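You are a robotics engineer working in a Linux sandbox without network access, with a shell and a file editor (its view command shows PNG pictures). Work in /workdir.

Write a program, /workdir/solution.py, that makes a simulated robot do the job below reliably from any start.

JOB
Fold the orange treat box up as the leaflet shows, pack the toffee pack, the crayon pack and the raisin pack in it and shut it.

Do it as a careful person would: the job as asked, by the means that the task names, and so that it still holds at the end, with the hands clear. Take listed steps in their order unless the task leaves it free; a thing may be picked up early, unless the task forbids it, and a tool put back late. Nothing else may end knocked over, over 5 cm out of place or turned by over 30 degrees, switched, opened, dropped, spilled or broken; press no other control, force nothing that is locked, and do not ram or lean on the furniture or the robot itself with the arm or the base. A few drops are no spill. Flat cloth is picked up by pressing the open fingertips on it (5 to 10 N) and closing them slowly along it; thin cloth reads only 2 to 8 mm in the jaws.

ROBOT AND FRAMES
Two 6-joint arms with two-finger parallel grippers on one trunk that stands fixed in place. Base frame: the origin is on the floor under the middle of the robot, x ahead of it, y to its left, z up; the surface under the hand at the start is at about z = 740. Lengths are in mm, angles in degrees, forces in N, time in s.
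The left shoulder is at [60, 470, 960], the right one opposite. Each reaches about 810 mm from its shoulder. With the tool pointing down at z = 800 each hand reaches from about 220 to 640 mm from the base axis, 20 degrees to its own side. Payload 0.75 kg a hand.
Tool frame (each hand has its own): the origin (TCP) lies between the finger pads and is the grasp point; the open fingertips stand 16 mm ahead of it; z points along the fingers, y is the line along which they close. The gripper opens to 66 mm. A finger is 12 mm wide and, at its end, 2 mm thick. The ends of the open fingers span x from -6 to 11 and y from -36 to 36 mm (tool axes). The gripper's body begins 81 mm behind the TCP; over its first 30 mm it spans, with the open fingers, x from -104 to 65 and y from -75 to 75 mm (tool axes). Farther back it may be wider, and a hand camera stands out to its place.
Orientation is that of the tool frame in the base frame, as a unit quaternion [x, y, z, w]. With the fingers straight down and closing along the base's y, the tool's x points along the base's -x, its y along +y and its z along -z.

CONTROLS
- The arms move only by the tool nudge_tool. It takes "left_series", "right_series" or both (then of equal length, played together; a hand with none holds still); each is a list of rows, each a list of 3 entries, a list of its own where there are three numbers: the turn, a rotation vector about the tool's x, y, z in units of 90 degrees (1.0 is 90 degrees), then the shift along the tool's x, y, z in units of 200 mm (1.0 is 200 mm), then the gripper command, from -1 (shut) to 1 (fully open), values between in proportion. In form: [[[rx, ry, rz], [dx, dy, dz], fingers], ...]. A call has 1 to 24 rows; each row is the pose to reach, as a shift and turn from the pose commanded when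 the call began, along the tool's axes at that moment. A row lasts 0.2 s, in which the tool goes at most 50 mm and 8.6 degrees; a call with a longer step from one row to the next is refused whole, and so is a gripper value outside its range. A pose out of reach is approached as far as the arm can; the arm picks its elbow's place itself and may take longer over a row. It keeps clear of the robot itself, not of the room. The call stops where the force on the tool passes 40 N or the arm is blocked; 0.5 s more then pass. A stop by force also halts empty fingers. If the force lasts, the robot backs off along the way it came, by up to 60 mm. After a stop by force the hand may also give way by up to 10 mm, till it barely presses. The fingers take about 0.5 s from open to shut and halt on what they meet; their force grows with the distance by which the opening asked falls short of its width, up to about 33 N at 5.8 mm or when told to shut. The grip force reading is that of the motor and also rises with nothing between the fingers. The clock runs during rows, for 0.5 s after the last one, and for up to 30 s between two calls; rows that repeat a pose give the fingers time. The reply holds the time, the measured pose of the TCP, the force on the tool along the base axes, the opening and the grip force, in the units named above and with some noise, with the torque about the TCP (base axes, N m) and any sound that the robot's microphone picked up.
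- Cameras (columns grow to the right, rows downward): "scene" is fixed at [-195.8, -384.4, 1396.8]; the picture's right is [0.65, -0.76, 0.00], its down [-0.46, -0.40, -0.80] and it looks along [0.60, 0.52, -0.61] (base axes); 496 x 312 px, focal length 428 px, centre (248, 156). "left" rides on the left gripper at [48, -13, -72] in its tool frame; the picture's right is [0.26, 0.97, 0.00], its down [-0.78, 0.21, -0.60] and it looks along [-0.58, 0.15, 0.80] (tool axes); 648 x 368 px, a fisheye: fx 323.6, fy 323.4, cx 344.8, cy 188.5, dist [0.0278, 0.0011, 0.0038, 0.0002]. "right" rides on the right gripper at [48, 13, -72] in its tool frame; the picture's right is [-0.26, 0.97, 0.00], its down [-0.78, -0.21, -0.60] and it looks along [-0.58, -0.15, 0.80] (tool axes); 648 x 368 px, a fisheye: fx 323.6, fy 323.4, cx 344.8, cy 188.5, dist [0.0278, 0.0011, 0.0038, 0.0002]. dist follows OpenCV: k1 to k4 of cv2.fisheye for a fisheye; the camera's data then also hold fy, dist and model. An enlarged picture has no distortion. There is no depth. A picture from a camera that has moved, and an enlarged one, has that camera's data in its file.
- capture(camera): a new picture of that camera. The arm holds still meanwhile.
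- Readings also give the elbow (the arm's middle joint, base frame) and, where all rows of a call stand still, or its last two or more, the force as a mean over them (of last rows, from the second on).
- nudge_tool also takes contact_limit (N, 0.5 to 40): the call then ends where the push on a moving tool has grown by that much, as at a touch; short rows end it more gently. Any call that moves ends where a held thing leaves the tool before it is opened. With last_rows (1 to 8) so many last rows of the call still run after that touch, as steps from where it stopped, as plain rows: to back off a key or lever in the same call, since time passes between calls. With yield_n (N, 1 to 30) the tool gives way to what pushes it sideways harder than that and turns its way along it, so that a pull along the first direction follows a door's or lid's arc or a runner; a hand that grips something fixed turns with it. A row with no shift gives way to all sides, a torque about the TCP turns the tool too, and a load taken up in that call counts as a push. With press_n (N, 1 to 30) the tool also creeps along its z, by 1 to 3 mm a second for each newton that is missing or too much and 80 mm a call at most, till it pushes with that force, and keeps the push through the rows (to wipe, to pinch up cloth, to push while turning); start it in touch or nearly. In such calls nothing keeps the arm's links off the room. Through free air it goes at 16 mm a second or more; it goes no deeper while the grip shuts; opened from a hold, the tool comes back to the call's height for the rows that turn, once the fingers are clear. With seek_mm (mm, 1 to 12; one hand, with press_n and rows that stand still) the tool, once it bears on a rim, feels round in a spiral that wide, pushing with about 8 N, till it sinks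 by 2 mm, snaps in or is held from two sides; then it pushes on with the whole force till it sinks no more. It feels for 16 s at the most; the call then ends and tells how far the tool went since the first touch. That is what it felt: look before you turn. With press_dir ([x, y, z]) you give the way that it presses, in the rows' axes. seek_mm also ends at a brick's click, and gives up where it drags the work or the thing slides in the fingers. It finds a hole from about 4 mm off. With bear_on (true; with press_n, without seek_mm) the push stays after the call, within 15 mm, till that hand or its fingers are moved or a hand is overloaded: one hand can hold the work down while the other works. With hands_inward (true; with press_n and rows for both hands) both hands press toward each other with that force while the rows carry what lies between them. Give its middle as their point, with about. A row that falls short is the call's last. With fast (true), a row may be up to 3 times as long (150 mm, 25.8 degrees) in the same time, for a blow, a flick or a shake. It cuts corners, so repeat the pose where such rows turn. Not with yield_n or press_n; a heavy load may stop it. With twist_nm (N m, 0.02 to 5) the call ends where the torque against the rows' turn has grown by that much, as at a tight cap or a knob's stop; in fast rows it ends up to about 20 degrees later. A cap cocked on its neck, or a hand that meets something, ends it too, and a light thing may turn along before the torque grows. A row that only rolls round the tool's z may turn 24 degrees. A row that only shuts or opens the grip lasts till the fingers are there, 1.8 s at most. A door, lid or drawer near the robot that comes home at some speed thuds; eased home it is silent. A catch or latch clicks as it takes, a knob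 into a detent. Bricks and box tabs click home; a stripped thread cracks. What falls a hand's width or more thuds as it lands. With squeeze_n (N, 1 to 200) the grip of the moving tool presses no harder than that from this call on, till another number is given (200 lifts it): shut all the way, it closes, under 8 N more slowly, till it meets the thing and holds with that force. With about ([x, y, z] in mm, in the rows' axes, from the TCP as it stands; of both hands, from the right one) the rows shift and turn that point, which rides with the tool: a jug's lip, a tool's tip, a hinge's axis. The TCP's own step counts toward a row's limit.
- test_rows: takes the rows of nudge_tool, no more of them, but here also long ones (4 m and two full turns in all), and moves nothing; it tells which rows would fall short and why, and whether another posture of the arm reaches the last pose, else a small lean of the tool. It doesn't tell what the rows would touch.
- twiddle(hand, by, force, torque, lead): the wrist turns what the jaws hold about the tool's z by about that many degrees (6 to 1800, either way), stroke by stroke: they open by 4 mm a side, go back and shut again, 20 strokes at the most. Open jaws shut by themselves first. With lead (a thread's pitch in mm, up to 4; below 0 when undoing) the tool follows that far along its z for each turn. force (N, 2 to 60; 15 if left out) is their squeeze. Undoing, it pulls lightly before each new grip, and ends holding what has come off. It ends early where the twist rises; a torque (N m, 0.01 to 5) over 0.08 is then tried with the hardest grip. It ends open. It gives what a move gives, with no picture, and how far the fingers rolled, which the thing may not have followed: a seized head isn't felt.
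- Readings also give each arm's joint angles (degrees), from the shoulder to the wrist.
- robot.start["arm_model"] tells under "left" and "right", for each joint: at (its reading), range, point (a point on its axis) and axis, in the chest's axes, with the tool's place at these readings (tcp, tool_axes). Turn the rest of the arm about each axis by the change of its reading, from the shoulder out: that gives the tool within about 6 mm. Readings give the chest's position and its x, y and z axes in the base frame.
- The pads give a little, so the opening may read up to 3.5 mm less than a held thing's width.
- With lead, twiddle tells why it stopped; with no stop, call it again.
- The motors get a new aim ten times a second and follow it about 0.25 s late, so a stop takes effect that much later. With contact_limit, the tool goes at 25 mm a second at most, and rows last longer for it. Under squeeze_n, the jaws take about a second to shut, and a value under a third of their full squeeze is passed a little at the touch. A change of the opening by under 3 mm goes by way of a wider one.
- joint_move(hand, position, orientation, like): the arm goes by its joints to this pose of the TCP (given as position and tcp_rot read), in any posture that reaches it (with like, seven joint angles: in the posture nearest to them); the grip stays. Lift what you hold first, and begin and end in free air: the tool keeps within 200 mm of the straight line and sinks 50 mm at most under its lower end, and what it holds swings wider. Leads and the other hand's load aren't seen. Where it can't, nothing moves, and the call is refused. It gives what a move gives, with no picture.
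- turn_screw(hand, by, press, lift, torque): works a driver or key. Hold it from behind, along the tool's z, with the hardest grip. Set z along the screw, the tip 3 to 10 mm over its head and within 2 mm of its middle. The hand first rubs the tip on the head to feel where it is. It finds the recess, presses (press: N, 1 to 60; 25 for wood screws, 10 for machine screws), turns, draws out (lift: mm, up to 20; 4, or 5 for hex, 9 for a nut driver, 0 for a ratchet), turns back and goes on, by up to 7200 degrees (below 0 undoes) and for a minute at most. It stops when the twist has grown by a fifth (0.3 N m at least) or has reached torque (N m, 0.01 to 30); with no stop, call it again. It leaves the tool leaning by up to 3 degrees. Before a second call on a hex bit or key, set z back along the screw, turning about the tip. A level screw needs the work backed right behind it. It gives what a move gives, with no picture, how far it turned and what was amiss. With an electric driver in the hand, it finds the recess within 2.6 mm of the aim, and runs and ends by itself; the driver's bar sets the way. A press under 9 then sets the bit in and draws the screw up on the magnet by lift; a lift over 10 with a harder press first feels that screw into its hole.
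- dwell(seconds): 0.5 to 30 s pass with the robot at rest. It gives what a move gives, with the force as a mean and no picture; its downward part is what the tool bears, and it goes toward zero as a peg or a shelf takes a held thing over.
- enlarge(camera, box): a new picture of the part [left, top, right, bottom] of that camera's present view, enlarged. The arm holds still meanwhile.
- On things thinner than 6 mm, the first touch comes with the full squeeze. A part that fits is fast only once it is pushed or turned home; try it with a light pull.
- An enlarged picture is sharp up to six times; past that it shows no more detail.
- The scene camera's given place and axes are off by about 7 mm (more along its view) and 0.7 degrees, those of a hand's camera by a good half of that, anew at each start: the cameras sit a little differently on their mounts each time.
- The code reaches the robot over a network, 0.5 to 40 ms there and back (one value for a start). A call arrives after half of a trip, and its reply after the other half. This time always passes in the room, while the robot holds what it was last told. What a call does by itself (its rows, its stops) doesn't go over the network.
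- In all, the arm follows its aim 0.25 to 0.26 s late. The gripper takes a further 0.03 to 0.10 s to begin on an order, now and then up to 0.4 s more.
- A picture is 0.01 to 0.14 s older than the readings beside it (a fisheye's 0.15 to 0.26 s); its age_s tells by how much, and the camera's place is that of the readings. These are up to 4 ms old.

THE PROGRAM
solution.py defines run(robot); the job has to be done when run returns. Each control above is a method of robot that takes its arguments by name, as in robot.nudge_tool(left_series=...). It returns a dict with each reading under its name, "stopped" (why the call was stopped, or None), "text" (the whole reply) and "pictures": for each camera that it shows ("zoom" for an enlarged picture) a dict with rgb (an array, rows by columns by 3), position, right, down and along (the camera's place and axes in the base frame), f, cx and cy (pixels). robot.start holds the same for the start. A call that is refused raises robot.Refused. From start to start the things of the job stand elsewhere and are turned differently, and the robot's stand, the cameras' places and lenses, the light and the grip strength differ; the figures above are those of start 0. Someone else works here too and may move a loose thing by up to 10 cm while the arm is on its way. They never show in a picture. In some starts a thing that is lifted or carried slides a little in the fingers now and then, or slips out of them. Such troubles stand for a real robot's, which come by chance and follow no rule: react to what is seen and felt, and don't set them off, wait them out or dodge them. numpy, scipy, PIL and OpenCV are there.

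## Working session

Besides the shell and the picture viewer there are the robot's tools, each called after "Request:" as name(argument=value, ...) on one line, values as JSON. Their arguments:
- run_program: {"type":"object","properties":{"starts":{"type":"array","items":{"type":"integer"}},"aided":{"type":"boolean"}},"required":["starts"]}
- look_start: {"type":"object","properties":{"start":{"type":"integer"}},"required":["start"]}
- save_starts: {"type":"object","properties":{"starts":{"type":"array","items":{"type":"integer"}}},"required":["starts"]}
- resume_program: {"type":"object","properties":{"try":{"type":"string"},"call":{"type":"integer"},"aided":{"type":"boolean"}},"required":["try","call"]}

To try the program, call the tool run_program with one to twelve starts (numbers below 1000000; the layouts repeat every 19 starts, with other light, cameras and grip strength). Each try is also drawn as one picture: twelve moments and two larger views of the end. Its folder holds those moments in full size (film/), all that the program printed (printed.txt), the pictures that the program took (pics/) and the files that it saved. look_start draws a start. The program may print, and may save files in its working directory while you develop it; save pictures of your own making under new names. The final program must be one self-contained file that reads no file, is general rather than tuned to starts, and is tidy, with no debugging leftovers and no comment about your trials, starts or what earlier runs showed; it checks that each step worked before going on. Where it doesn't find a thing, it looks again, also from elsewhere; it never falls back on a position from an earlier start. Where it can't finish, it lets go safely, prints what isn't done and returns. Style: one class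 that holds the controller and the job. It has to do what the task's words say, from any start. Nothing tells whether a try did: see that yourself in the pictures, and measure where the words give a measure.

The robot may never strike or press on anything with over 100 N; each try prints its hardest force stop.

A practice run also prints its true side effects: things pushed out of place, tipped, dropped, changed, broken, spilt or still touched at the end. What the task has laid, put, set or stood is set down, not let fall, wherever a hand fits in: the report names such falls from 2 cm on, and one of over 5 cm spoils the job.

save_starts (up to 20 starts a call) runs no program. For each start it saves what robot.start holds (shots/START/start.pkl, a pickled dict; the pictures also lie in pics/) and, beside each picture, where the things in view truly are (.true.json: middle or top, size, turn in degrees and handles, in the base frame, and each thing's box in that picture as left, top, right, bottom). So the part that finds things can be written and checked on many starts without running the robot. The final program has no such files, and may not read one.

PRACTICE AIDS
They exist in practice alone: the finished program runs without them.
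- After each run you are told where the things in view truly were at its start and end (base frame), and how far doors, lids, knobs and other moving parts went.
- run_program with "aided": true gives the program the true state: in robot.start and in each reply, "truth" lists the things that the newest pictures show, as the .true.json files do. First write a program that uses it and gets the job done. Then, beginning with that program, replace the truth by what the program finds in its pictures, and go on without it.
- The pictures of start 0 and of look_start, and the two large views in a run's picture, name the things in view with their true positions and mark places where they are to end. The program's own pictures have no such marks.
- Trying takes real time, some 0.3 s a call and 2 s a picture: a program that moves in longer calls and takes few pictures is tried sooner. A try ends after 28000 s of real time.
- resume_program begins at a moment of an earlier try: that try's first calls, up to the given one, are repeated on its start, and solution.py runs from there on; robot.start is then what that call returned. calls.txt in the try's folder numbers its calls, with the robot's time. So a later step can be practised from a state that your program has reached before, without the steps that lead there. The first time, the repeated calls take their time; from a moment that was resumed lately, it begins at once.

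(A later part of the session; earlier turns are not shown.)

Request:
run_program(starts=[13,15,4], aided=true)

```text
start 13: the program ran to its end; ended at 390 s after 292 calls; force stops 0; side effects: none; picture: runs/080_start13/film.png
truly, at the start (base frame, mm): orange treat box middle [300.0, 144.0, 741.0], turned -116.0 degrees; toffee pack middle [253.0, -137.0, 749.0], turned -102.0 degrees; orange treat box inside top [303.0, 143.0, 743.0], turned -116.0 degrees; crayon pack middle [499.0, -55.0, 748.0], turned -62.0 degrees; raisin pack middle [516.0, -132.0, 749.0], turned -66.0 degrees; orange treat box left back ear middle [412.0, 203.0, 741.0], turned to 0.0 degrees (shut 90.0, open 0.0); orange treat box back wall middle [368.0, 111.0, 741.0], turned to -0.0 degrees (shut 90.0, open 0.0); orange treat box right lid wing middle [396.0, -3.0, 741.0], turned to 0.0 degrees (shut 90.0, open 0.0); orange treat box left outer wall middle [347.0, 241.0, 741.0], turned to -0.0 degrees (shut 90.0, open 0.0); orange treat box left lid wing middle [475.0, 158.0, 741.0], turned to 0.0 degrees (shut 90.0, open 0.0); orange treat box left wall top middle [360.0, 266.0, 741.0], turned to -0.0 degrees (shut 90.0, open 0.0); orange treat box lid middle [435.0, 78.0, 741.0], turned to -0.0 degrees (shut 90.0, open 0.0); orange treat box left inner wall middle [371.0, 291.0, 741.0], turned to 0.0 degrees (shut 90.0, open 0.0); orange treat box right back ear middle [322.0, 20.0, 741.0], turned to 0.0 degrees (shut 90.0, open 0.0); orange treat box left front ear middle [278.0, 269.0, 741.0], turned to -0.0 degrees (shut 90.0, open 0.0); orange treat box front wall middle [232.0, 178.0, 741.0], turned to 0.0 degrees (shut 90.0, open 0.0)
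truly, at the end (base frame, mm): orange treat box middle [361.0, 111.0, 742.0], turned -95.0 degrees; toffee pack middle [298.0, -179.0, 749.0], turned -90.0 degrees; orange treat box inside top [365.0, 111.0, 743.0], turned -95.0 degrees; crayon pack middle [429.0, -177.0, 748.0], turned -90.0 degrees; raisin pack middle [516.0, -132.0, 749.0], turned -66.0 degrees; orange treat box left inner wall middle [375.0, 274.0, 742.0], turned to -0.0 degrees (shut 90.0, open 0.0); orange treat box left wall top middle [373.0, 247.0, 742.0], turned to -0.0 degrees (shut 90.0, open 0.0); handle tip middle [309.0, 392.0, 746.0], turned 0.0 degrees; orange treat box left outer wall middle [370.0, 219.0, 742.0], turned to 0.1 degrees (shut 90.0, open 0.0); orange treat box left front ear middle [295.0, 219.0, 742.0], turned to 0.0 degrees (shut 90.0, open 0.0); handle tip middle [309.0, 440.0, 746.0], turned 0.0 degrees; tipped twine middle [420.0, 416.0, 742.0]; orange treat box left back ear middle [444.0, 207.0, 742.0], turned to 0.4 degrees (shut 90.0, open 0.0); mug middle [597.0, -330.0, 927.0], turned -160.0 degrees; orange treat box right inner wall middle [347.0, -51.0, 742.0], turned to -0.0 degrees (shut 90.0, open 0.0); orange treat box front wall middle [286.0, 118.0, 742.0], turned to 0.3 degrees (shut 90.0, open 0.0)
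truly, parts that move: orange treat box left back ear turns from 90 (shut) to 0 (open) degrees: 0 at the start, 0 to 0.4 on the way, 0.4 at the end; orange treat box back wall turns from 90 (shut) to 0 (open) degrees: -0 at the start, -0 to 0.1 on the way, 0 at the end; orange treat box right lid wing turns from 90 (shut) to 0 (open) degrees: 0 at the start, 0 to 0 on the way, 0 at the end; orange treat box left outer wall turns from 90 (shut) to 0 (open) degrees: -0 at the start, -0 to 0.5 on the way, 0.1 at the end; orange treat box left lid wing turns from 90 (shut) to 0 (open) degrees: 0 at the start, 0 to 0.1 on the way, 0.1 at the end; orange treat box left wall top turns from 90 (shut) to 0 (open) degrees: -0 at the start, -0 to -0 on the way, -0 at the end; orange treat box lid turns from 90 (shut) to 0 (open) degrees: -0 at the start, -0.1 to -0 on the way, -0 at the end; orange treat box left inner wall turns from 90 (shut) to 0 (open) degrees: 0 at the start, 0 to 0 on the way, -0 at the end

  look 129 g188 0.83 at[361.2 112.1 -8.8] z0.0 sd[0.4 0.6 0.2] err[0.2 0.1 1.2] F=8~3(0) lo=12~2(0)
  look 137 g192 0.96 at[361.8 112.8 -8.9] z-0.2 sd[0.4 0.6 0.2] err[0.8 0.8 1.1] F=7~3(0) lo=5~2(0)
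  look 145 g195 0.96 at[361.7 113.8 -8.8] z-0.1 sd[0.4 0.6 0.2] err[0.7 0.8 1.2]
  look 153 g205 0.96 at[361.8 113.8 -8.8] z-0.0 sd[0.4 0.6 0.2] err[0.8 0.8 1.2]
  look 161 g195 0.96 at[363.2 112.6 -8.4] z-0.1 sd[0.4 0.6 0.2] err[1.2 1.6 0.6]
  look 169 g195 0.96 at[362.1 113.1 -7.8] z-0.1 sd[0.3 0.6 0.2] err[1.1 1.1 1.2]
  look 177 g204 0.98 at[361.5 113.9 -7.7] z-0.1 sd[0.3 0.6 0.2] err[0.5 1.9 0.3]
Setback while laying it out: the box does not follow the fingers.
  look 180 g258 0.98 at[361.8 113.4 -8.1] z-0.1 sd[0.5 0.5 0.2] err[0.8 1.4 -0.1] F=7~3(0)
  pack crayon [ 432.2 -175.7   -0.2] g122 0.95 h17
  pack raisin [ 519.5 -129.5   22.7] g107 0.96 h18
  pack toffee [ 299.9 -178.1    0.1] g151 0.98 h18
  look 186 g213 0.96 at[362. 113.7 -7.8] z-0.1 sd[0.3 0.5 0.1] err[1. 1.7 0.2]
  look 194 g199 0.99 at[361.8 114.1 -7.7] z-0.0 sd[0.4 0.6 0.2] err[0.8 2.1 0.3]
  look 202 g202 0.99 at[362.4 113.2 -7.4] z-0.1 sd[0.4 0.6 0.2] err[1.4 1.2 0.6]
  look 210 g200 0.99 at[361.8 113.7 -7. ] z-0.2 sd[0.4 0.6 0.2] err[0.8 1.7 1. ]
  look 218 g202 1.00 at[362.9 112.2 -6.8] z-0.2 sd[0.4 0.6 0.2] err[0.9 1.2 0.2]
  look 226 g205 0.99 at[361.6 112.5 -5.8] z-0.1 sd[0.4 0.6 0.2] err[0.6 1.5 0.2]
  look 234 g204 1.00 at[361.9 112.7 -5.7] z-0.1 sd[0.4 0.6 0.2] err[0.9 1.7 0.3]
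Setback while laying it out: the box does not follow the fingers.
  look 237 g251 0.99 at[361.9 112.4 -6.1] z-0.1 sd[0.4 0.5 0.2] err[0.9 1.4 -0.1]
  pack crayon [ 431.8 -175.4   -0.2] g122 0.95 h17
  pack raisin [ 519.3 -129.5   22.2] g108 0.96 h18
  pack toffee [ 299.7 -177.7    0. ] g152 0.98 h18
  look 243 g223 0.99 at[362.6 113.1 -5.7] z-0.3 sd[0.3 0.5 0.1] err[1.6 2.1 0.3]
  look 251 g203 1.00 at[362.1 112.6 -5.8] z-0.0 sd[0.4 0.6 0.2] err[1.1 1.6 0.2]
  look 259 g203 0.99 at[362.1 112.8 -5.6] z-0.0 sd[0.4 0.6 0.2] err[1.1 1.8 0.4]
  look 267 g200 0.99 at[360.2 114.2 -5.6] z-0.2 sd[0.4 0.6 0.2] err[-0.8 2.2 0.4]
  look 275 g200 1.00 at[362.8 111.8 -5.3] z0.0 sd[0.4 0.6 0.2] err[0.8 1.8 0.7]
  look 283 g224 1.00 at[362.4 113.2 -4.3] z-0.0 sd[0.3 0.6 0.1] err[1.4 2.2 0.7]
  look 291 g226 0.99 at[362.3 113.1 -4.3] z-0.1 sd[0.3 0.5 0.1] err[1.3 2.1 0.7] rt=6~2(-0)
Setback while laying it out: the box does not follow the fingers.
MARK fold_ears call 292 t 389.6 wall 608 {'nud': 519, 'cap': 80} 03:35:14

start 15: the program ran to its end; ended at 128 s after 80 calls; force stops 0; side effects: none; picture: runs/080_start15/film.png
truly, at the start (base frame, mm): orange treat box middle [362.0, 140.0, 741.0], turned -58.0 degrees; toffee pack middle [264.0, -43.0, 749.0], turned -58.0 degrees; orange treat box inside top [366.0, 142.0, 743.0], turned -58.0 degrees; crayon pack middle [347.0, -158.0, 748.0], turned -88.0 degrees; raisin pack middle [516.0, -125.0, 749.0], turned -96.0 degrees; orange treat box right front ear middle [353.0, 14.0, 741.0], turned to -0.0 degrees (shut 90.0, open 0.0); orange treat box front wall middle [298.0, 100.0, 741.0], turned to 0.0 degrees (shut 90.0, open 0.0); orange treat box left outer wall middle [305.0, 231.0, 741.0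], turned to -0.0 degrees (shut 90.0, open 0.0); orange treat box left front ear middle [245.0, 187.0, 741.0], turned to -0.0 degrees (shut 90.0, open 0.0); orange treat box right inner wall middle [449.0, 2.0, 741.0], turned to 0.0 degrees (shut 90.0, open 0.0); orange treat box back wall middle [427.0, 181.0, 741.0], turned to -0.0 degrees (shut 90.0, open 0.0); orange treat box right wall top middle [435.0, 25.0, 741.0], turned to -0.0 degrees (shut 90.0, open 0.0); orange treat box left wall top middle [290.0, 255.0, 741.0], turned to -0.0 degrees (shut 90.0, open 0.0); orange treat box right outer wall middle [420.0, 49.0, 741.0], turned to -0.0 degrees (shut 90.0, open 0.0); orange treat box left back ear middle [371.0, 266.0, 741.0], turned to 0.0 degrees (shut 90.0, open 0.0); orange treat box left inner wall middle [275.0, 278.0, 741.0], turned to 0.0 degrees (shut 90.0, open 0.0)
truly, at the end (base frame, mm): orange treat box middle [362.0, 140.0, 741.0], turned -58.0 degrees; toffee pack middle [264.0, -43.0, 749.0], turned -58.0 degrees; orange treat box inside top [366.0, 142.0, 743.0], turned -58.0 degrees; crayon pack middle [347.0, -158.0, 748.0], turned -88.0 degrees; raisin pack middle [516.0, -125.0, 749.0], turned -96.0 degrees; orange treat box left back ear middle [371.0, 266.0, 741.0], turned to 0.0 degrees (shut 90.0, open 0.0); orange treat box left inner wall middle [275.0, 278.0, 741.0], turned to 0.0 degrees (shut 90.0, open 0.0); orange treat box left wall top middle [290.0, 255.0, 741.0], turned to -0.0 degrees (shut 90.0, open 0.0); handle tip middle [309.0, 392.0, 746.0], turned 0.0 degrees; orange treat box left outer wall middle [305.0, 231.0, 741.0], turned to -0.0 degrees (shut 90.0, open 0.0); orange treat box left lid wing middle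 [443.0, 296.0, 741.0], turned to 0.0 degrees (shut 90.0, open 0.0); handle tip middle [309.0, 440.0, 746.0], turned 0.0 degrees; tipped twine middle [420.0, 416.0, 742.0]; orange treat box back wall middle [427.0, 181.0, 741.0], turned to -0.0 degrees (shut 90.0, open 0.0); orange treat box left front ear middle [245.0, 187.0, 741.0], turned to -0.0 degrees (shut 90.0, open 0.0); orange treat box lid middle [489.0, 220.0, 741.0], turned to -0.0 degrees (shut 90.0, open 0.0)
truly, parts that move: orange treat box right front ear turns from 90 (shut) to 0 (open) degrees: -0 at the start, -0 to -0 on the way, -0 at the end; orange treat box front wall turns from 90 (shut) to 0 (open) degrees: 0 at the start, 0 to 0 on the way, 0 at the end; orange treat box left outer wall turns from 90 (shut) to 0 (open) degrees: -0 at the start, -0 to -0 on the way, -0 at the end; orange treat box left front ear turns from 90 (shut) to 0 (open) degrees: -0 at the start, -0 to -0 on the way, -0 at the end; orange treat box right inner wall turns from 90 (shut) to 0 (open) degrees: 0 at the start, 0 to 0 on the way, 0 at the end; orange treat box back wall turns from 90 (shut) to 0 (open) degrees: -0 at the start, -0 to -0 on the way, -0 at the end; orange treat box right wall top turns from 90 (shut) to 0 (open) degrees: -0 at the start, -0 to -0 on the way, -0 at the end; orange treat box left wall top turns from 90 (shut) to 0 (open) degrees: -0 at the start, -0 to -0 on the way, -0 at the end
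MARK calibrate call 0 t 0.0 wall 0 {} 03:25:08
  cal [363.9 142.9  32.7] miss [1.9 1.3 3.5 2.2 2.4 2.8 2.2 0.6 1.2 2.8 1.3 1.  3.1 5. ] good [289, 97, 274, 267, 164, 173, 187, 149, 266, 191, 238, 148, 260, 243]
    left [-1.  -0.3 -0.3  1.4  1.5  3.8 -3.4  0.7  2.3 -0.3  0.2 -0.1] fingers [-3.2  1.   2.5] 275
    right [-0.8 -0.6  0.1  3.1 -0.6 -2.5 -2.9  0.7  0.1 -0.4 -0.1  0.1] fingers [-3.8  1.4  1. ] 276
MARK lay_out call 34 t 69.4 wall 106 {'nud': 78, 'cap': 27} 03:26:54
  pack crayon [ 350.7 -156.6    1.8] g119 0.92 h17
  pack raisin [ 521.5 -121.7   -5.2] g138 0.87 h18
  pack toffee [247.9 -36.8 -57.6] g45 0.75 h18
Setback while laying it out: the right hand cannot reach [430  60 960].
  look 46 g265 0.99 at[364.2 142.8 32.6] z-0.1 sd[0.5 0.4 0.2] err[2.2 2.8 0.6]
  pack crayon [ 350.8 -156.8    1.5] g117 0.89 h17
  pack raisin [ 521.3 -122.    -5.7] g153 0.94 h18
  pack toffee [248.8 -36.1 -58. ] g42 0.67 h18
Setback while laying it out: the right hand cannot reach [430  60 960].
  look 58 g258 1.00 at[364. 142.2 32.5] z-0.1 sd[0.5 0.4 0.2] err[2. 2.2 0.5]
  pack crayon [ 350.7 -156.8    1.7] g119 0.92 h17
  pack raisin [ 521.5 -122.1   -5.1] g155 0.96 h18
  pack toffee [248.2 -36.7 -57.9] g47 0.71 h18
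Setback while laying it out: the right hand cannot reach [430  60 960].
  look 70 g255 1.00 at[364.7 142. 32.6] z-0.1 sd[0.5 0.4 0.2] err[2.7 2. 0.6]
  pack crayon [ 351.1 -156.7    1.4] g116 0.87 h17
  pack raisin [ 521.9 -121.9   -5. ] g148 0.93 h18
  pack toffee [249.7 -51.1  32.2] g40 0.59 h18
Setback while laying it out: the right hand cannot reach [430  60 960].
MARK fold_ears call 80 t 128.0 wall 203 {'nud': 143, 'cap': 56} 03:28:31

start 4: the program ran to its end; ended at 456 s after 324 calls; force stops 0; side effects: none; picture: runs/080_start4/film.png
truly, at the start (base frame, mm): orange treat box middle [372.0, 101.0, 741.0], turned -117.0 degrees; toffee pack middle [262.0, -110.0, 749.0], turned -96.0 degrees; orange treat box inside top [375.0, 99.0, 743.0], turned -117.0 degrees; crayon pack middle [360.0, -141.0, 748.0], turned -96.0 degrees; raisin pack middle [453.0, -165.0, 749.0], turned -65.0 degrees; mug middle [597.0, -330.0, 927.0], turned -160.0 degrees; orange treat box right inner wall middle [297.0, -44.0, 741.0], turned to 0.0 degrees (shut 90.0, open 0.0); orange treat box right back ear middle [391.0, -24.0, 741.0], turned to 0.0 degrees (shut 90.0, open 0.0); orange treat box right lid wing middle [465.0, -49.0, 741.0], turned to 0.0 degrees (shut 90.0, open 0.0); orange treat box front wall middle [305.0, 135.0, 741.0], turned to 0.0 degrees (shut 90.0, open 0.0); orange treat box right wall top middle [309.0, -20.0, 741.0], turned to -0.0 degrees (shut 90.0, open 0.0); orange treat box right outer wall middle [322.0, 5.0, 741.0], turned to -0.0 degrees (shut 90.0, open 0.0); orange treat box left front ear middle [352.0, 225.0, 741.0], turned to -0.0 degrees (shut 90.0, open 0.0); orange treat box right front ear middle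 [259.0, 44.0, 741.0], turned to -0.0 degrees (shut 90.0, open 0.0); orange treat box left outer wall middle [421.0, 196.0, 741.0], turned to -0.0 degrees (shut 90.0, open 0.0); orange treat box back wall middle [440.0, 66.0, 741.0], turned to -0.0 degrees (shut 90.0, open 0.0)
truly, at the end (base frame, mm): orange treat box middle [361.0, 114.0, 741.0], turned -107.0 degrees; toffee pack middle [522.0, -151.0, 749.0], turned -91.0 degrees; orange treat box inside top [365.0, 112.0, 743.0], turned -107.0 degrees; crayon pack middle [354.0, -176.0, 748.0], turned -91.0 degrees; raisin pack middle [442.0, -153.0, 749.0], turned -90.0 degrees; orange treat box left inner wall middle [408.0, 270.0, 742.0], turned to 0.0 degrees (shut 90.0, open 0.0); handle tip middle [309.0, 392.0, 746.0], turned 0.0 degrees; orange treat box left front ear middle [319.0, 233.0, 742.0], turned to 0.2 degrees (shut 90.0, open 0.0); orange treat box left wall top middle [400.0, 244.0, 742.0], turned to 0.0 degrees (shut 90.0, open 0.0); orange treat box left outer wall middle [392.0, 217.0, 742.0], turned to 0.1 degrees (shut 90.0, open 0.0); handle tip middle [309.0, 440.0, 746.0], turned 0.0 degrees; tipped twine middle [420.0, 416.0, 742.0]; orange treat box left back ear middle [462.0, 190.0, 742.0], turned to 0.1 degrees (shut 90.0, open 0.0); orange treat box front wall middle [289.0, 135.0, 742.0], turned to 0.2 degrees (shut 90.0, open 0.0); mug middle [597.0, -330.0, 927.0], turned -160.0 degrees; orange treat box right inner wall middle [315.0, -43.0, 742.0], turned to -0.0 degrees (shut 90.0, open 0.0)
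truly, parts that move: orange treat box right inner wall turns from 90 (shut) to 0 (open) degrees: 0 at the start, 0 to 0 on the way, -0 at the end; orange treat box right back ear turns from 90 (shut) to 0 (open) degrees: 0 at the start, 0 to 0.1 on the way, 0.1 at the end; orange treat box right lid wing turns from 90 (shut) to 0 (open) degrees: 0 at the start, 0 to 0 on the way, 0 at the end; orange treat box front wall turns from 90 (shut) to 0 (open) degrees: 0 at the start, 0 to 0.2 on the way, 0.2 at the end; orange treat box right wall top turns from 90 (shut) to 0 (open) degrees: -0 at the start, -0 to -0 on the way, -0 at the end; orange treat box right outer wall turns from 90 (shut) to 0 (open) degrees: -0 at the start, -0 to 0.1 on the way, 0 at the end; orange treat box left front ear turns from 90 (shut) to 0 (open) degrees: -0 at the start, -0 to 0.2 on the way, 0.2 at the end; orange treat box right front ear turns from 90 (shut) to 0 (open) degrees: -0 at the start, -0 to -0 on the way, 0 at the end
25 1.00 at[364. 112.8 -18.8] z-0.2 sd[0.4 0.5 0.1] err[3. 0.8 0.2]
  look 152 g191 0.99 at[363.2 113.1 -18.7] z0.0 sd[0.4 0.7 0.2] err[2.2 1.1 0.3]
  look 160 g188 0.98 at[362.3 113.8 -18.8] z0.1 sd[0.4 0.7 0.2] err[1.3 1.8 0.2]
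  look 168 g189 0.98 at[363. 112.8 -18.6] z0.1 sd[0.3 0.7 0.2] err[2. 0.8 0.4]
  look 176 g191 0.97 at[362.8 113.1 -18.6] z0.1 sd[0.3 0.7 0.2] err[1.8 0.1 0.4]
  look 184 g195 0.98 at[362.9 113.3 -18.3] z0.1 sd[0.3 0.7 0.2] err[1.9 0.3 0.7]
  look 192 g194 0.98 at[362.4 113.1 -18.3] z-0.0 sd[0.3 0.7 0.2] err[1.4 0.1 0.7]
Setback while laying it out: the box does not follow the fingers.
  look 195 g257 1.00 at[363.2 114.7 -18.6] z-0.1 sd[0.4 0.5 0.2] err[2.2 1.7 0.4]
  pack crayon [ 358.2 -176.    -1.6] g117 0.89 h17
  pack raisin [ 453.  -149.5    1.1] g116 0.98 h18
  pack toffee [ 525.8 -149.7   -0.2] g149 0.99 h18
  pack raisin [ 452.6 -149.3    1.5] g112 0.85 h18
  look 218 g231 0.98 at[363.6 113.7 -18.2] z-0.2 sd[0.4 0.5 0.1] err[2.6 0.7 0.8]
  look 226 g191 0.99 at[362.6 113.3 -17.8] z0.0 sd[0.4 0.7 0.2] err[1.6 0.3 1.2]
  look 234 g193 0.98 at[362.6 113.9 -17.8] z-0.0 sd[0.4 0.7 0.2] err[1.6 0.9 0.2]
  look 242 g196 0.99 at[362.9 113.2 -17.6] z-0.0 sd[0.3 0.7 0.2] err[1.9 0.2 0.4]
  look 250 g186 0.97 at[362.7 113.6 -17. ] z-0.0 sd[0.3 0.7 0.2] err[1.7 0.6 1. ]
  look 258 g195 0.98 at[359.1 118.1 -17.2] z-0.0 sd[0.3 0.7 0.2] err[1.1 1.1 0.8]
  look 266 g190 0.98 at[361.5 114.8 -16.4] z-0.0 sd[0.3 0.7 0.2] err[1.5 -0.2 0.6]
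Setback while laying it out: the box does not follow the fingers.
  look 269 g256 1.00 at[361.6 116.7 -17. ] z-0.1 sd[0.5 0.5 0.2] err[1.6 1.7 0. ]
  pack crayon [ 359.  -176.1   -1. ] g117 0.90 h17
  pack raisin [ 447.3 -152.4   -0.5] g111 0.96 h18
  pack toffee [ 526.5 -149.9   -0.2] g143 0.99 h18
  look 275 g226 0.99 at[362.4 115.8 -16.5] z-0.2 sd[0.4 0.5 0.1] err[2.4 0.8 0.5] rt=6~3(-0)
  look 283 g197 0.99 at[361.2 115.4 -16.5] z0.0 sd[0.4 0.7 0.2] err[1.2 0.4 0.5]
  look 291 g200 0.99 at[362.8 114.1 -16. ] z0.0 sd[0.4 0.7 0.2] err[1.8 0.1 1. ]
  look 299 g200 0.99 at[362.8 113.8 -16. ] z-0.0 sd[0.3 0.7 0.2] err[1.8 -0.2 1. ]
  look 307 g193 0.98 at[362.8 113.6 -16. ] z0.1 sd[0.3 0.7 0.2] err[1.8 -0.4 1. ]
  look 315 g188 0.98 at[362.7 113.7 -16. ] z-0.0 sd[0.3 0.7 0.2] err[1.7 0.7 1. ]
  look 323 g192 0.99 at[363. 114.3 -16. ] z0.0 sd[0.3 0.7 0.2] err[2. 0.3 1. ]
Setback while laying it out: the box does not follow the fingers.
MARK fold_ears call 324 t 456.2 wall 712 {'nud': 617, 'cap': 84} 03:37:00
```

```bash
cd /workdir; for s in 13 4; do head -22 runs/080_start$s/printed.txt | cut -c1-170; grep -E "drag_to" runs/080_start$s/log.txt | head -14 | cut -c1-150; done; grep -E "pack|carry" runs/080_start4/log.txt | cut -c1-130 | head -50
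```

```text
MARK calibrate call 0 t 0.0 wall 0 {} 03:25:06
  cal [300.1 145.9 -25.6] miss [0.6 0.4 1.2 1.  0.8 1.7 1.4 1.  1.5 1.2 1.9 0.9 1.7 1.1] good [259, 93, 269, 196, 165, 146, 179, 140, 188, 170, 206, 108, 191, 146]
    left [ 0.3  0.1 -0.1 -1.9  0.5 -3.1 -2.2 -4.9 -1.   0.1  0.1  0.2] fingers [-2.4 -5.  -0.3] 274
    right [ 0.4  0.2 -0.7 -0.5 -0.1 -1.4  2.8  0.2 -2.5 -0.1  0.3 -0.1] fingers [ 2.7  0.7 -2.2] 274
MARK lay_out call 34 t 69.8 wall 107 {'nud': 78, 'cap': 27} 03:26:53
  pack crayon [502.1 -52.1  27.6] g129 0.96 h17
  pack raisin [ 519.6 -129.3   22. ] g107 0.95 h18
  pack toffee [ 254.9 -136.2  -12.3] g95 0.99 h18
  pack toffee [ 255.5 -136.   -12.1] g123 0.95 h18
  pack crayon [501.3 -52.8  27.3] g119 0.95 h17
  look 72 g184 0.99 at[300.8 145.8 -25.7] z0.0 sd[0.4 0.6 0.2] err[0.8 1.8 0.3]
  look 80 g197 0.98 at[366.2 105.3 -13.9] z-0.0 sd[0.3 0.7 0.2] err[0.2 2.3 0.1]
  look 88 g197 0.98 at[361. 113.2 -11. ] z-0.1 sd[0.3 0.6 0.2] err[1. 2.2 1. ]
  look 96 g201 0.98 at[361.4 112.8 -11. ] z0.0 sd[0.3 0.7 0.2] err[1.4 1.8 0. ]
  look 104 g199 0.98 at[361.4 114.5 -10. ] z-0.1 sd[0.3 0.7 0.2] err[1.4 2.5 1. ]
  look 112 g208 0.99 at[362. 113.5 -9.8] z-0.1 sd[0.3 0.6 0.2] err[1. 1.5 0.2]
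  look 120 g207 0.99 at[361.9 114. -9.3] z0.0 sd[0.3 0.6 0.2] err[0.9 2. 0.7]
Setback while laying it out: the box does not follow the fingers.
  look 123 g259 0.98 at[362.7 113. -9.7] z-0.1 sd[0.5 0.5 0.2] err[1.7 1. 0.3] F=6~3(0) lo=19~4(0)
  pack crayon [ 431.7 -175.7   -0.3] g122 0.94 h17
  pack raisin [ 519.4 -129.6   22. ] g107 0.97 h18
  pack toffee [ 299.7 -178.     0.1] g148 0.97 h18
73 t122 travel:845<drag_to L[-3.7 23.4 69.3] e[-3.7 3.4 -0.7] F[-1 1 0] w66.0 box[0. -2. 1.] -0 t0 
74 t123 drag_to:1064<lay_out L[2.2 20.3 10.3] e[2.2 0.3 1.3] F[1 0 1] w66.0 box[0. -2. 1.] -0 t0 
75 t124 drag_to:1065<lay_out L[1.9 20.4 4.2] e[1.9 0.4 0.2] F[0 0 1] w66.0 box[0. -2. 1.] -0 t0 
76 t125 drag_to:1067<lay_out L[1.4 20.9 2.9] e[1.4 0.9 -0.1] F[0 0 23] w66.0 box[0. -2. 1.] -0 t0 
77 t129 drag_to:1071<lay_out L[2.9 12.5 3.2] e[-8.5 0. 0.2] F[-10 7 24] w65.3 box[1. -9. 1.] -15 t0 
78 t131 drag_to:1073<lay_out L[10.4 13.8 59.6] e[-1. 1.3 -3.4] F[1 0 -2] w66.0 box[4. -9. 2.] -14 t0 
81 t134 travel:845<drag_to L[-1.9 21.1 69.1] e[-1.9 1.1 -0.9] F[-4 3 1] w66.0 box[0. -2. 2.] -0 t0 
82 t135 drag_to:1064<lay_out L[1.9 19.5 8.2] e[1.9 -0.5 -0.8] F[0 -1 2] w66.0 box[0. -2. 2.] -0 t0 
83 t136 drag_to:1065<lay_out L[0. 20.3 3.3] e[0. 0.3 -0.7] F[0 -2 3] w66.0 box[0. -2. 1.] -0 t0 
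84 t137 drag_to:1067<lay_out L[0. 20.4 3.1] e[0. 0.4 0.1] F[4 -4 18] w66.0 box[0. -2. 1.] -0 t0 
85 t138 drag_to:1071<lay_out L[-2.5 21.3 3.2] e[-1.4 -0.8 0.2] F[4 -7 9] w66.0 box[-1. -2. 1.] -11 t0 
86 t140 drag_to:1073<lay_out L[-2.8 24.3 61.1] e[-1.8 2.3 -1.9] F[0 0 -2] w66.0 box[-2. -1. 1.] -12 t0 
89 t144 travel:845<drag_to L[-3.4 21.6 68.8] e[-3.4 1.6 -1.2] F[-2 2 0] w66.0 box[-1. -2. 1.] -1 t0 
90 t145 drag_to:1064<lay_out L[1. 19.7 10.8] e[1. -0.3 1.8] F[1 -2 0] w66.0 box[-1. -2. 1.] -1 t0 
MARK calibrate call 0 t 0.0 wall 0 {} 03:25:08
  cal [374.3 102.3 -26.9] miss [1.2 1.1 1.  1.5 0.6 2.1 0.9 0.9 0.4 2.5 1.6 0.6 0.9 1.9] good [258, 168, 298, 202, 152, 151, 254, 183, 306, 196, 177, 178, 213, 183]
    left [ 0.4  0.3 -0.4 -2.5  0.3 -1.8 -0.3  1.2 -1.8 -0.  -0.1 -0.2] fingers [-0.7  1.3 -1.1] 275
    right [ 2.3  0.4 -0.4 -6.2 -1.5 -0.5 -0.7 -5.6 -3.1  0.2 -0.3  0.1] fingers [-1.1 -5.8 -3.6] 274
MARK lay_out call 34 t 70.8 wall 110 {'nud': 80, 'cap': 28} 03:26:59
  pack crayon [ 363.7 -141.9   -6. ] g141 0.92 h17
  pack raisin [ 456.7 -164.9 -156.9] g103 0.91 h18
  pack toffee [ 264.8 -112.    -6. ] g128 1.00 h18
  pack raisin [ 458.3 -164.    23. ] g83 0.73 h18
  pack crayon [ 364.  -140.4   -5.7] g156 0.95 h17
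  pack toffee [ 266.6 -110.5   -5.5] g108 0.79 h18
  look 87 g230 0.98 at[374.2 101.3 -26.8] z-0.2 sd[0.4 0.5 0.1] err[2.2 0.3 0.2]
  look 95 g184 0.96 at[363.4 112.9 -19.9] z0.0 sd[0.4 0.7 0.2] err[2.4 0.9 0.1]
  look 103 g193 0.96 at[362.1 113.9 -19.9] z0.1 sd[0.4 0.7 0.2] err[1.1 0.9 0.1]
  look 111 g187 0.96 at[363.3 112.7 -19.6] z0.0 sd[0.3 0.7 0.2] err[1.3 0.7 0.4]
  look 119 g198 0.96 at[363.4 112.6 -19.7] z-0.2 sd[0.3 0.7 0.2] err[1.4 0.6 0.3]
  look 127 g191 0.96 at[363.3 112.9 -19.4] z-0.0 sd[0.3 0.7 0.2] err[1.3 0.9 0.6]
  look 135 g189 0.96 at[363. 112.9 -18.8] z-0.0 sd[0.3 0.7 0.2] err[2. 0.9 0.2]
Setback while laying it out: the box does not follow the fingers.
  look 138 g258 0.99 at[363.2 114.5 -19.2] z-0.2 sd[0.5 0.5 0.2] err[2.2 2.5 -0.2]
  pack crayon [ 359.2 -176.7   -1.6] g118 0.93 h17
  pack raisin [ 454.4 -150.1    0.7] g114 0.96 h18
88 t143 travel:845<drag_to L[3. 20.9 73. ] e[3. 0.9 3. ] F[-3 3 1] w66.1 box[-2. -1. 1.] -0 t0 
89 t144 drag_to:1064<lay_out L[1.8 18.1 12. ] e[1.8 -1.9 3. ] F[1 0 1] w66.1 box[-2. -1. 1.] -0 t0 
90 t145 drag_to:1065<lay_out L[1.7 18.2 6.3] e[1.7 -1.8 2.3] F[1 -1 1] w66.1 box[-2. -1. 1.] -0 t0 
91 t146 drag_to:1067<lay_out L[0.4 18.8 3.6] e[0.4 -1.2 0.6] F[0 1 18] w65.8 box[-2. -1. 1.] -0 t0 
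92 t149 drag_to:1071<lay_out L[-0.1 21.2 3.7] e[2.5 -0.2 0.7] F[3 -5 8] w65.5 box[0. -1. 1.] -21 t0 
93 t150 drag_to:1073<lay_out L[-1.8 20.3 63.2] e[0.8 -1.2 0.2] F[0 0 -2] w66.1 box[-1. 0. 1.] -20 t0 
96 t154 travel:845<drag_to L[0.6 18.2 71.9] e[0.6 -1.8 1.9] F[-4 2 1] w66.1 box[-2. -2. 1.] -0 t0 
97 t155 drag_to:1064<lay_out L[-0.7 21.2 7. ] e[-0.7 1.2 -2. ] F[0 1 1] w66.1 box[-2. -2. 1.] -0 t0 
98 t156 drag_to:1065<lay_out L[2.7 19.3 5.1] e[2.7 -0.7 1.1] F[-2 2 2] w66.1 box[-2. -2. 1.] -0 t0 
99 t157 drag_to:1067<lay_out L[0.8 20.5 3.3] e[0.8 0.5 0.3] F[6 -5 9] w65.8 box[-2. -1. 1.] -0 t0 
100 t159 drag_to:1071<lay_out L[-2. 21.1 3.3] e[-2.5 0.8 0.3] F[1 -4 10] w66.1 box[-1. 1. 1.] -20 t0 
101 t161 drag_to:1073<lay_out L[0.8 19.3 62.8] e[0.4 -1. -0.2] F[0 0 -3] w66.1 box[-1. 1. 1.] -20 t0 
104 t164 travel:845<drag_to L[0.8 19.5 73.6] e[0.8 -0.5 3.6] F[-3 3 1] w66.1 box[-1. -1. 1.] -0 t0 
105 t165 drag_to:1064<lay_out L[2.3 19.2 10.2] e[2.3 -0.8 1.2] F[0 -1 1] w66.1 box[-1. -1. 1.] -0 t0 
36 t77 travel:845<find_packs R[26.1 -214.7 220.1] e[1. -0.7 0.1] F[3 4 0] w66.1 box[-1. -2. 1.] -0 t0 
38 t80 travel:845<take_pack R[140.6 -224.7 138.4] e[-4.6 1.2 3.4] F[1 1 2] w66.1 box[-1. -2. 1.] -0 t0 
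40 t81 travel:845<take_pack R[195.8 -201. 48. ] e[0.5 -1.4 -1. ] F[-4 -3 1] w51.9 box[-1. -2. 1.] -0 t0 
41 t82 take_pack:1320<put_aside R[197. -196.3 33.3] e[1.7 3.3 2.3] F[-1 -2 1] w51.9 box[-1. -2. 1.] -0 t0 
42 t83 settle:781<take_pack R[193.6 -198.7 29. ] e[-1.7 0.8 -2. ] F[-2 -1 1] w51.9 box[-1. -2. 1.] -0 t0 
43 t84 settle:781<take_pack R[195.4 -200.6 29.2] e[0.1 -1.1 -1.8] F[0 0 -1] w51.9 box[-1. -2. 1.] -0 t0 
44 t85 settle:781<take_pack R[195.4 -199.7 30.5] e[0.1 -0.1 -0.5] F[-2 0 -1] w51.9 box[-1. -2. 1.] -0 t0 
45 t86 take_pack:1321<put_aside R[193.1 -199.7 7.8] e[-2.2 -0.1 -1.2] F[-3 -2 1] w51.9 box[-1. -2. 1.] -0 t0 
46 t88 grip:1026<take_pack R[196.4 -197.4 10.2] e[1.1 2.1 1.2] F[2 1 0] w33.9 box[-1. -2. 1.] -0 t0 
47 t89 take_pack:1325<put_aside R[194.1 -196.5 36.8] e[-1.2 3.1 -2.2] F[2 2 -2] w33.9 box[-1. -2. 1.] -0 t0 
48 t90 carry:1333<put_aside R[187.7 -186.9 38.8] e[0.8 1.2 -0.2] F[5 4 -1] w33.9 box[-1. -2. 1.] -0 t0 
50 t93 release_pack:1345<put_aside R[187.4 -188.6 11.1] e[0.5 -0.5 2.1] F[0 1 4] w33.9 box[-1. -2. 1.] -0 t0 
51 t94 release_pack:1348<put_aside R[185.4 -189.1 7.2] e[-1.5 -1. -1.8] F[0 0 1] w38.9 box[-1. -2. 1.] -0 t0 
52 t96 release_pack:1350<put_aside R[188.6 -188.5 56.2] e[1.7 -0.4 2.2] F[-1 0 -3] w38.9 box[-1. -2. 1.] -0 t0 
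53 t98 travel:845<take_pack R[52.2 -249.8 138.8] e[0.3 -2.3 3.8] F[3 3 0] w65.8 box[-1. -2. 1.] -0 t0 
55 t100 travel:845<take_pack R[101.9 -221.5 48.4] e[1.4 -0.4 -0.1] F[1 0 1] w47.8 box[-1. -2. 1.] -0 t0 
56 t101 take_pack:1320<put_aside R[101.6 -220.8 32.6] e[1.1 0.4 2.1] F[0 0 2] w47.8 box[-1. -2. 1.] -0 t0 
57 t102 settle:781<take_pack R[101.2 -221.9 29.7] e[0.7 -0.8 -0.8] F[-1 -2 1] w47.8 box[-1. -2. 1.] -0 t0 
58 t102 settle:781<take_pack R[101.2 -222.6 30.1] e[0.7 -1.4 -0.4] F[-2 -3 2] w47.8 box[-1. -2. 1.] -0 t0 
59 t104 settle:781<take_pack R[99.7 -220.5 29.7] e[-0.8 0.6 -0.8] F[-2 -1 2] w47.8 box[-1. -2. 1.] -0 t0 
60 t105 take_pack:1321<put_aside R[102.4 -220.9 9.7] e[1.9 0.3 1.2] F[-2 -1 1] w47.8 box[-1. -2. 1.] -0 t0 
61 t106 grip:1026<take_pack R[100.3 -220.9 8.4] e[-0.2 0.2 -0.1] F[2 0 5] w29.3 box[-1. -2. 1.] -0 t0 
62 t108 take_pack:1325<put_aside R[100.6 -222.2 38.2] e[0.2 -1. -0.3] F[1 2 -3] w29.3 box[-1. -2. 1.] -0 t0 
63 t109 carry:1333<put_aside R[113.8 -254.8 39.6] e[0.7 -0.1 1.1] F[2 3 -3] w29.3 box[-1. -2. 1.] -0 t0 
65 t112 release_pack:1345<put_aside R[111.3 -254.2 8.4] e[-1.7 0.4 -0.1] F[-1 -2 1] w29.3 box[-1. -2. 1.] -0 t0 
66 t113 release_pack:1348<put_aside R[112.7 -254.8 8.8] e[-0.4 -0.1 0.3] F[1 2 -2] w35.1 box[-1. -2. 1.] -0 t0 
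67 t114 release_pack:1350<put_aside R[114.1 -253.6 56.6] e[1.1 1.1 3.1] F[0 1 -3] w35.1 box[-1. -2. 1.] -0 t0 
68 t116 travel:845<take_pack R[-16.3 -245.6 134.6] e[-2.2 1.7 -0.4] F[1 1 -2] w66.1 box[-1. -2. 1.] -0 t0 
70 t118 travel:845<take_pack R[2.7 -238.1 48.6] e[2.6 0.3 -0.4] F[0 1 1] w53.9 box[-1. -2. 1.] -0 t0 
71 t119 take_pack:1320<put_aside R[1.6 -238.7 30.7] e[1.5 -0.3 -0.3] F[0 0 1] w53.9 box[-1. -2. 1.] -0 t0 
72 t120 settle:781<take_pack R[1.9 -238.5 30.9] e[1.8 -0.1 -0.1] F[-1 -4 1] w53.9 box[-1. -2. 1.] -0 t0 
73 t121 settle:781<take_pack R[-0.2 -238. 31.9] e[-0.3 0.4 0.9] F[1 3 -3] w53.9 box[-1. -2. 1.] -0 t0 
74 t122 settle:781<take_pack R[2.3 -240.5 30.1] e[2.2 -2.1 -0.9] F[1 -1 2] w53.9 box[-1. -2. 1.] -0 t0 
75 t123 take_pack:1321<put_aside R[1.1 -241.4 6.4] e[1. -3. -2.6] F[0 -1 2] w53.9 box[-1. -2. 1.] -0 t0 
76 t125 grip:1026<take_pack R[0.3 -237.8 10.2] e[0.2 0.6 1.2] F[1 1 0] w35.1 box[-1. -2. 1.] -0 t0 
77 t126 take_pack:1325<put_aside R[0.4 -238.6 39.2] e[0.3 -0.1 0.2] F[1 1 -3] w35.1 box[-1. -2. 1.] -0 t0 
78 t130 carry:1333<put_aside R[249.5 -154.1 43.5] e[-1.6 1.4 4.5] F[-2 0 -1] w35.1 box[-1. -2. 1.] -0 t0 
82 t135 release_pack:1345<put_aside R[250.5 -154.9 9.3] e[-0.6 0.7 0.3] F[0 0 2] w35.1 box[-1. -2. 1.] -0 t0 
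83 t136 release_pack:1348<put_aside R[250.3 -155.7 7.4] e[-0.9 -0.2 -1.6] F[1 0 2] w41.2 box[-1. -2. 1.] -0 t0 
84 t137 release_pack:1350<put_aside R[250.7 -158.3 50.1] e[-0.4 -2.8 -3.9] F[0 0 -3] w41.2 box[-1. -2. 1.] -0 t0 
140 t216 travel:845<find_packs R[6.4 -223.8 217.6] e[-4.6 -0.4 -2.5] F[-4 -4 -1] w66.1 box[-1. -3. 1.] 0 t0 
197 t293 travel:845<find_packs R[11.9 -227.7 219.7] e[3.1 -4. -0.4] F[-3 -4 -1] w66.1 box[-2. -2. 2.] -0 t0 
199 t295 travel:845<take_pack R[116.2 -241.1 134.2] e[-1.3 -1.9 -0.8] F[0 0 1] w66.1 box[-2. -2. 2.] -0 t0 
201 t297 travel:845<take_pack R[170.1 -220.5 48.3] e[1. 1.1 -0.8] F[0 0 2] w51.9 box[-2. -2. 2.] -0 t0 
202 t298 take_pack:1320<put_aside R[168.1 -221.3 29.3] e[-1.1 0.3 -1.8] F[0 0 2] w51.9 box[-2. -2. 2.] -0 t0 
203 t299 settle:781<take_pack R[169.5 -224.2 31.7] e[0.3 -2.6 0.7] F[2 1 -2] w51.9 box[-2. -2. 2.] -0 t0 
204 t300 settle:781<take_pack R[170.7 -216.3 32.6] e[1.5 5.3 1.5] F[-4 -2 1] w51.9 box[-2. -2. 2.] -0 t0 
205 t301 settle:781<take_pack R[171.8 -219.4 31.7] e[2.6 2.2 0.7] F[3 3 -2] w51.9 box[-2. -2. 2.] -0 t0 
206 t302 take_pack:1321<put_aside R[171.9 -215.4 14.2] e[2.7 6.2 5.1] F[-2 -3 2] w51.9 box[-2. -2. 2.] -0 t0 
207 t304 grip:1026<take_pack R[169.5 -221.2 8.6] e[0.4 0.4 -0.5] F[0 1 5] w32.8 box[-2. -2. 2.] -0 t0 
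```

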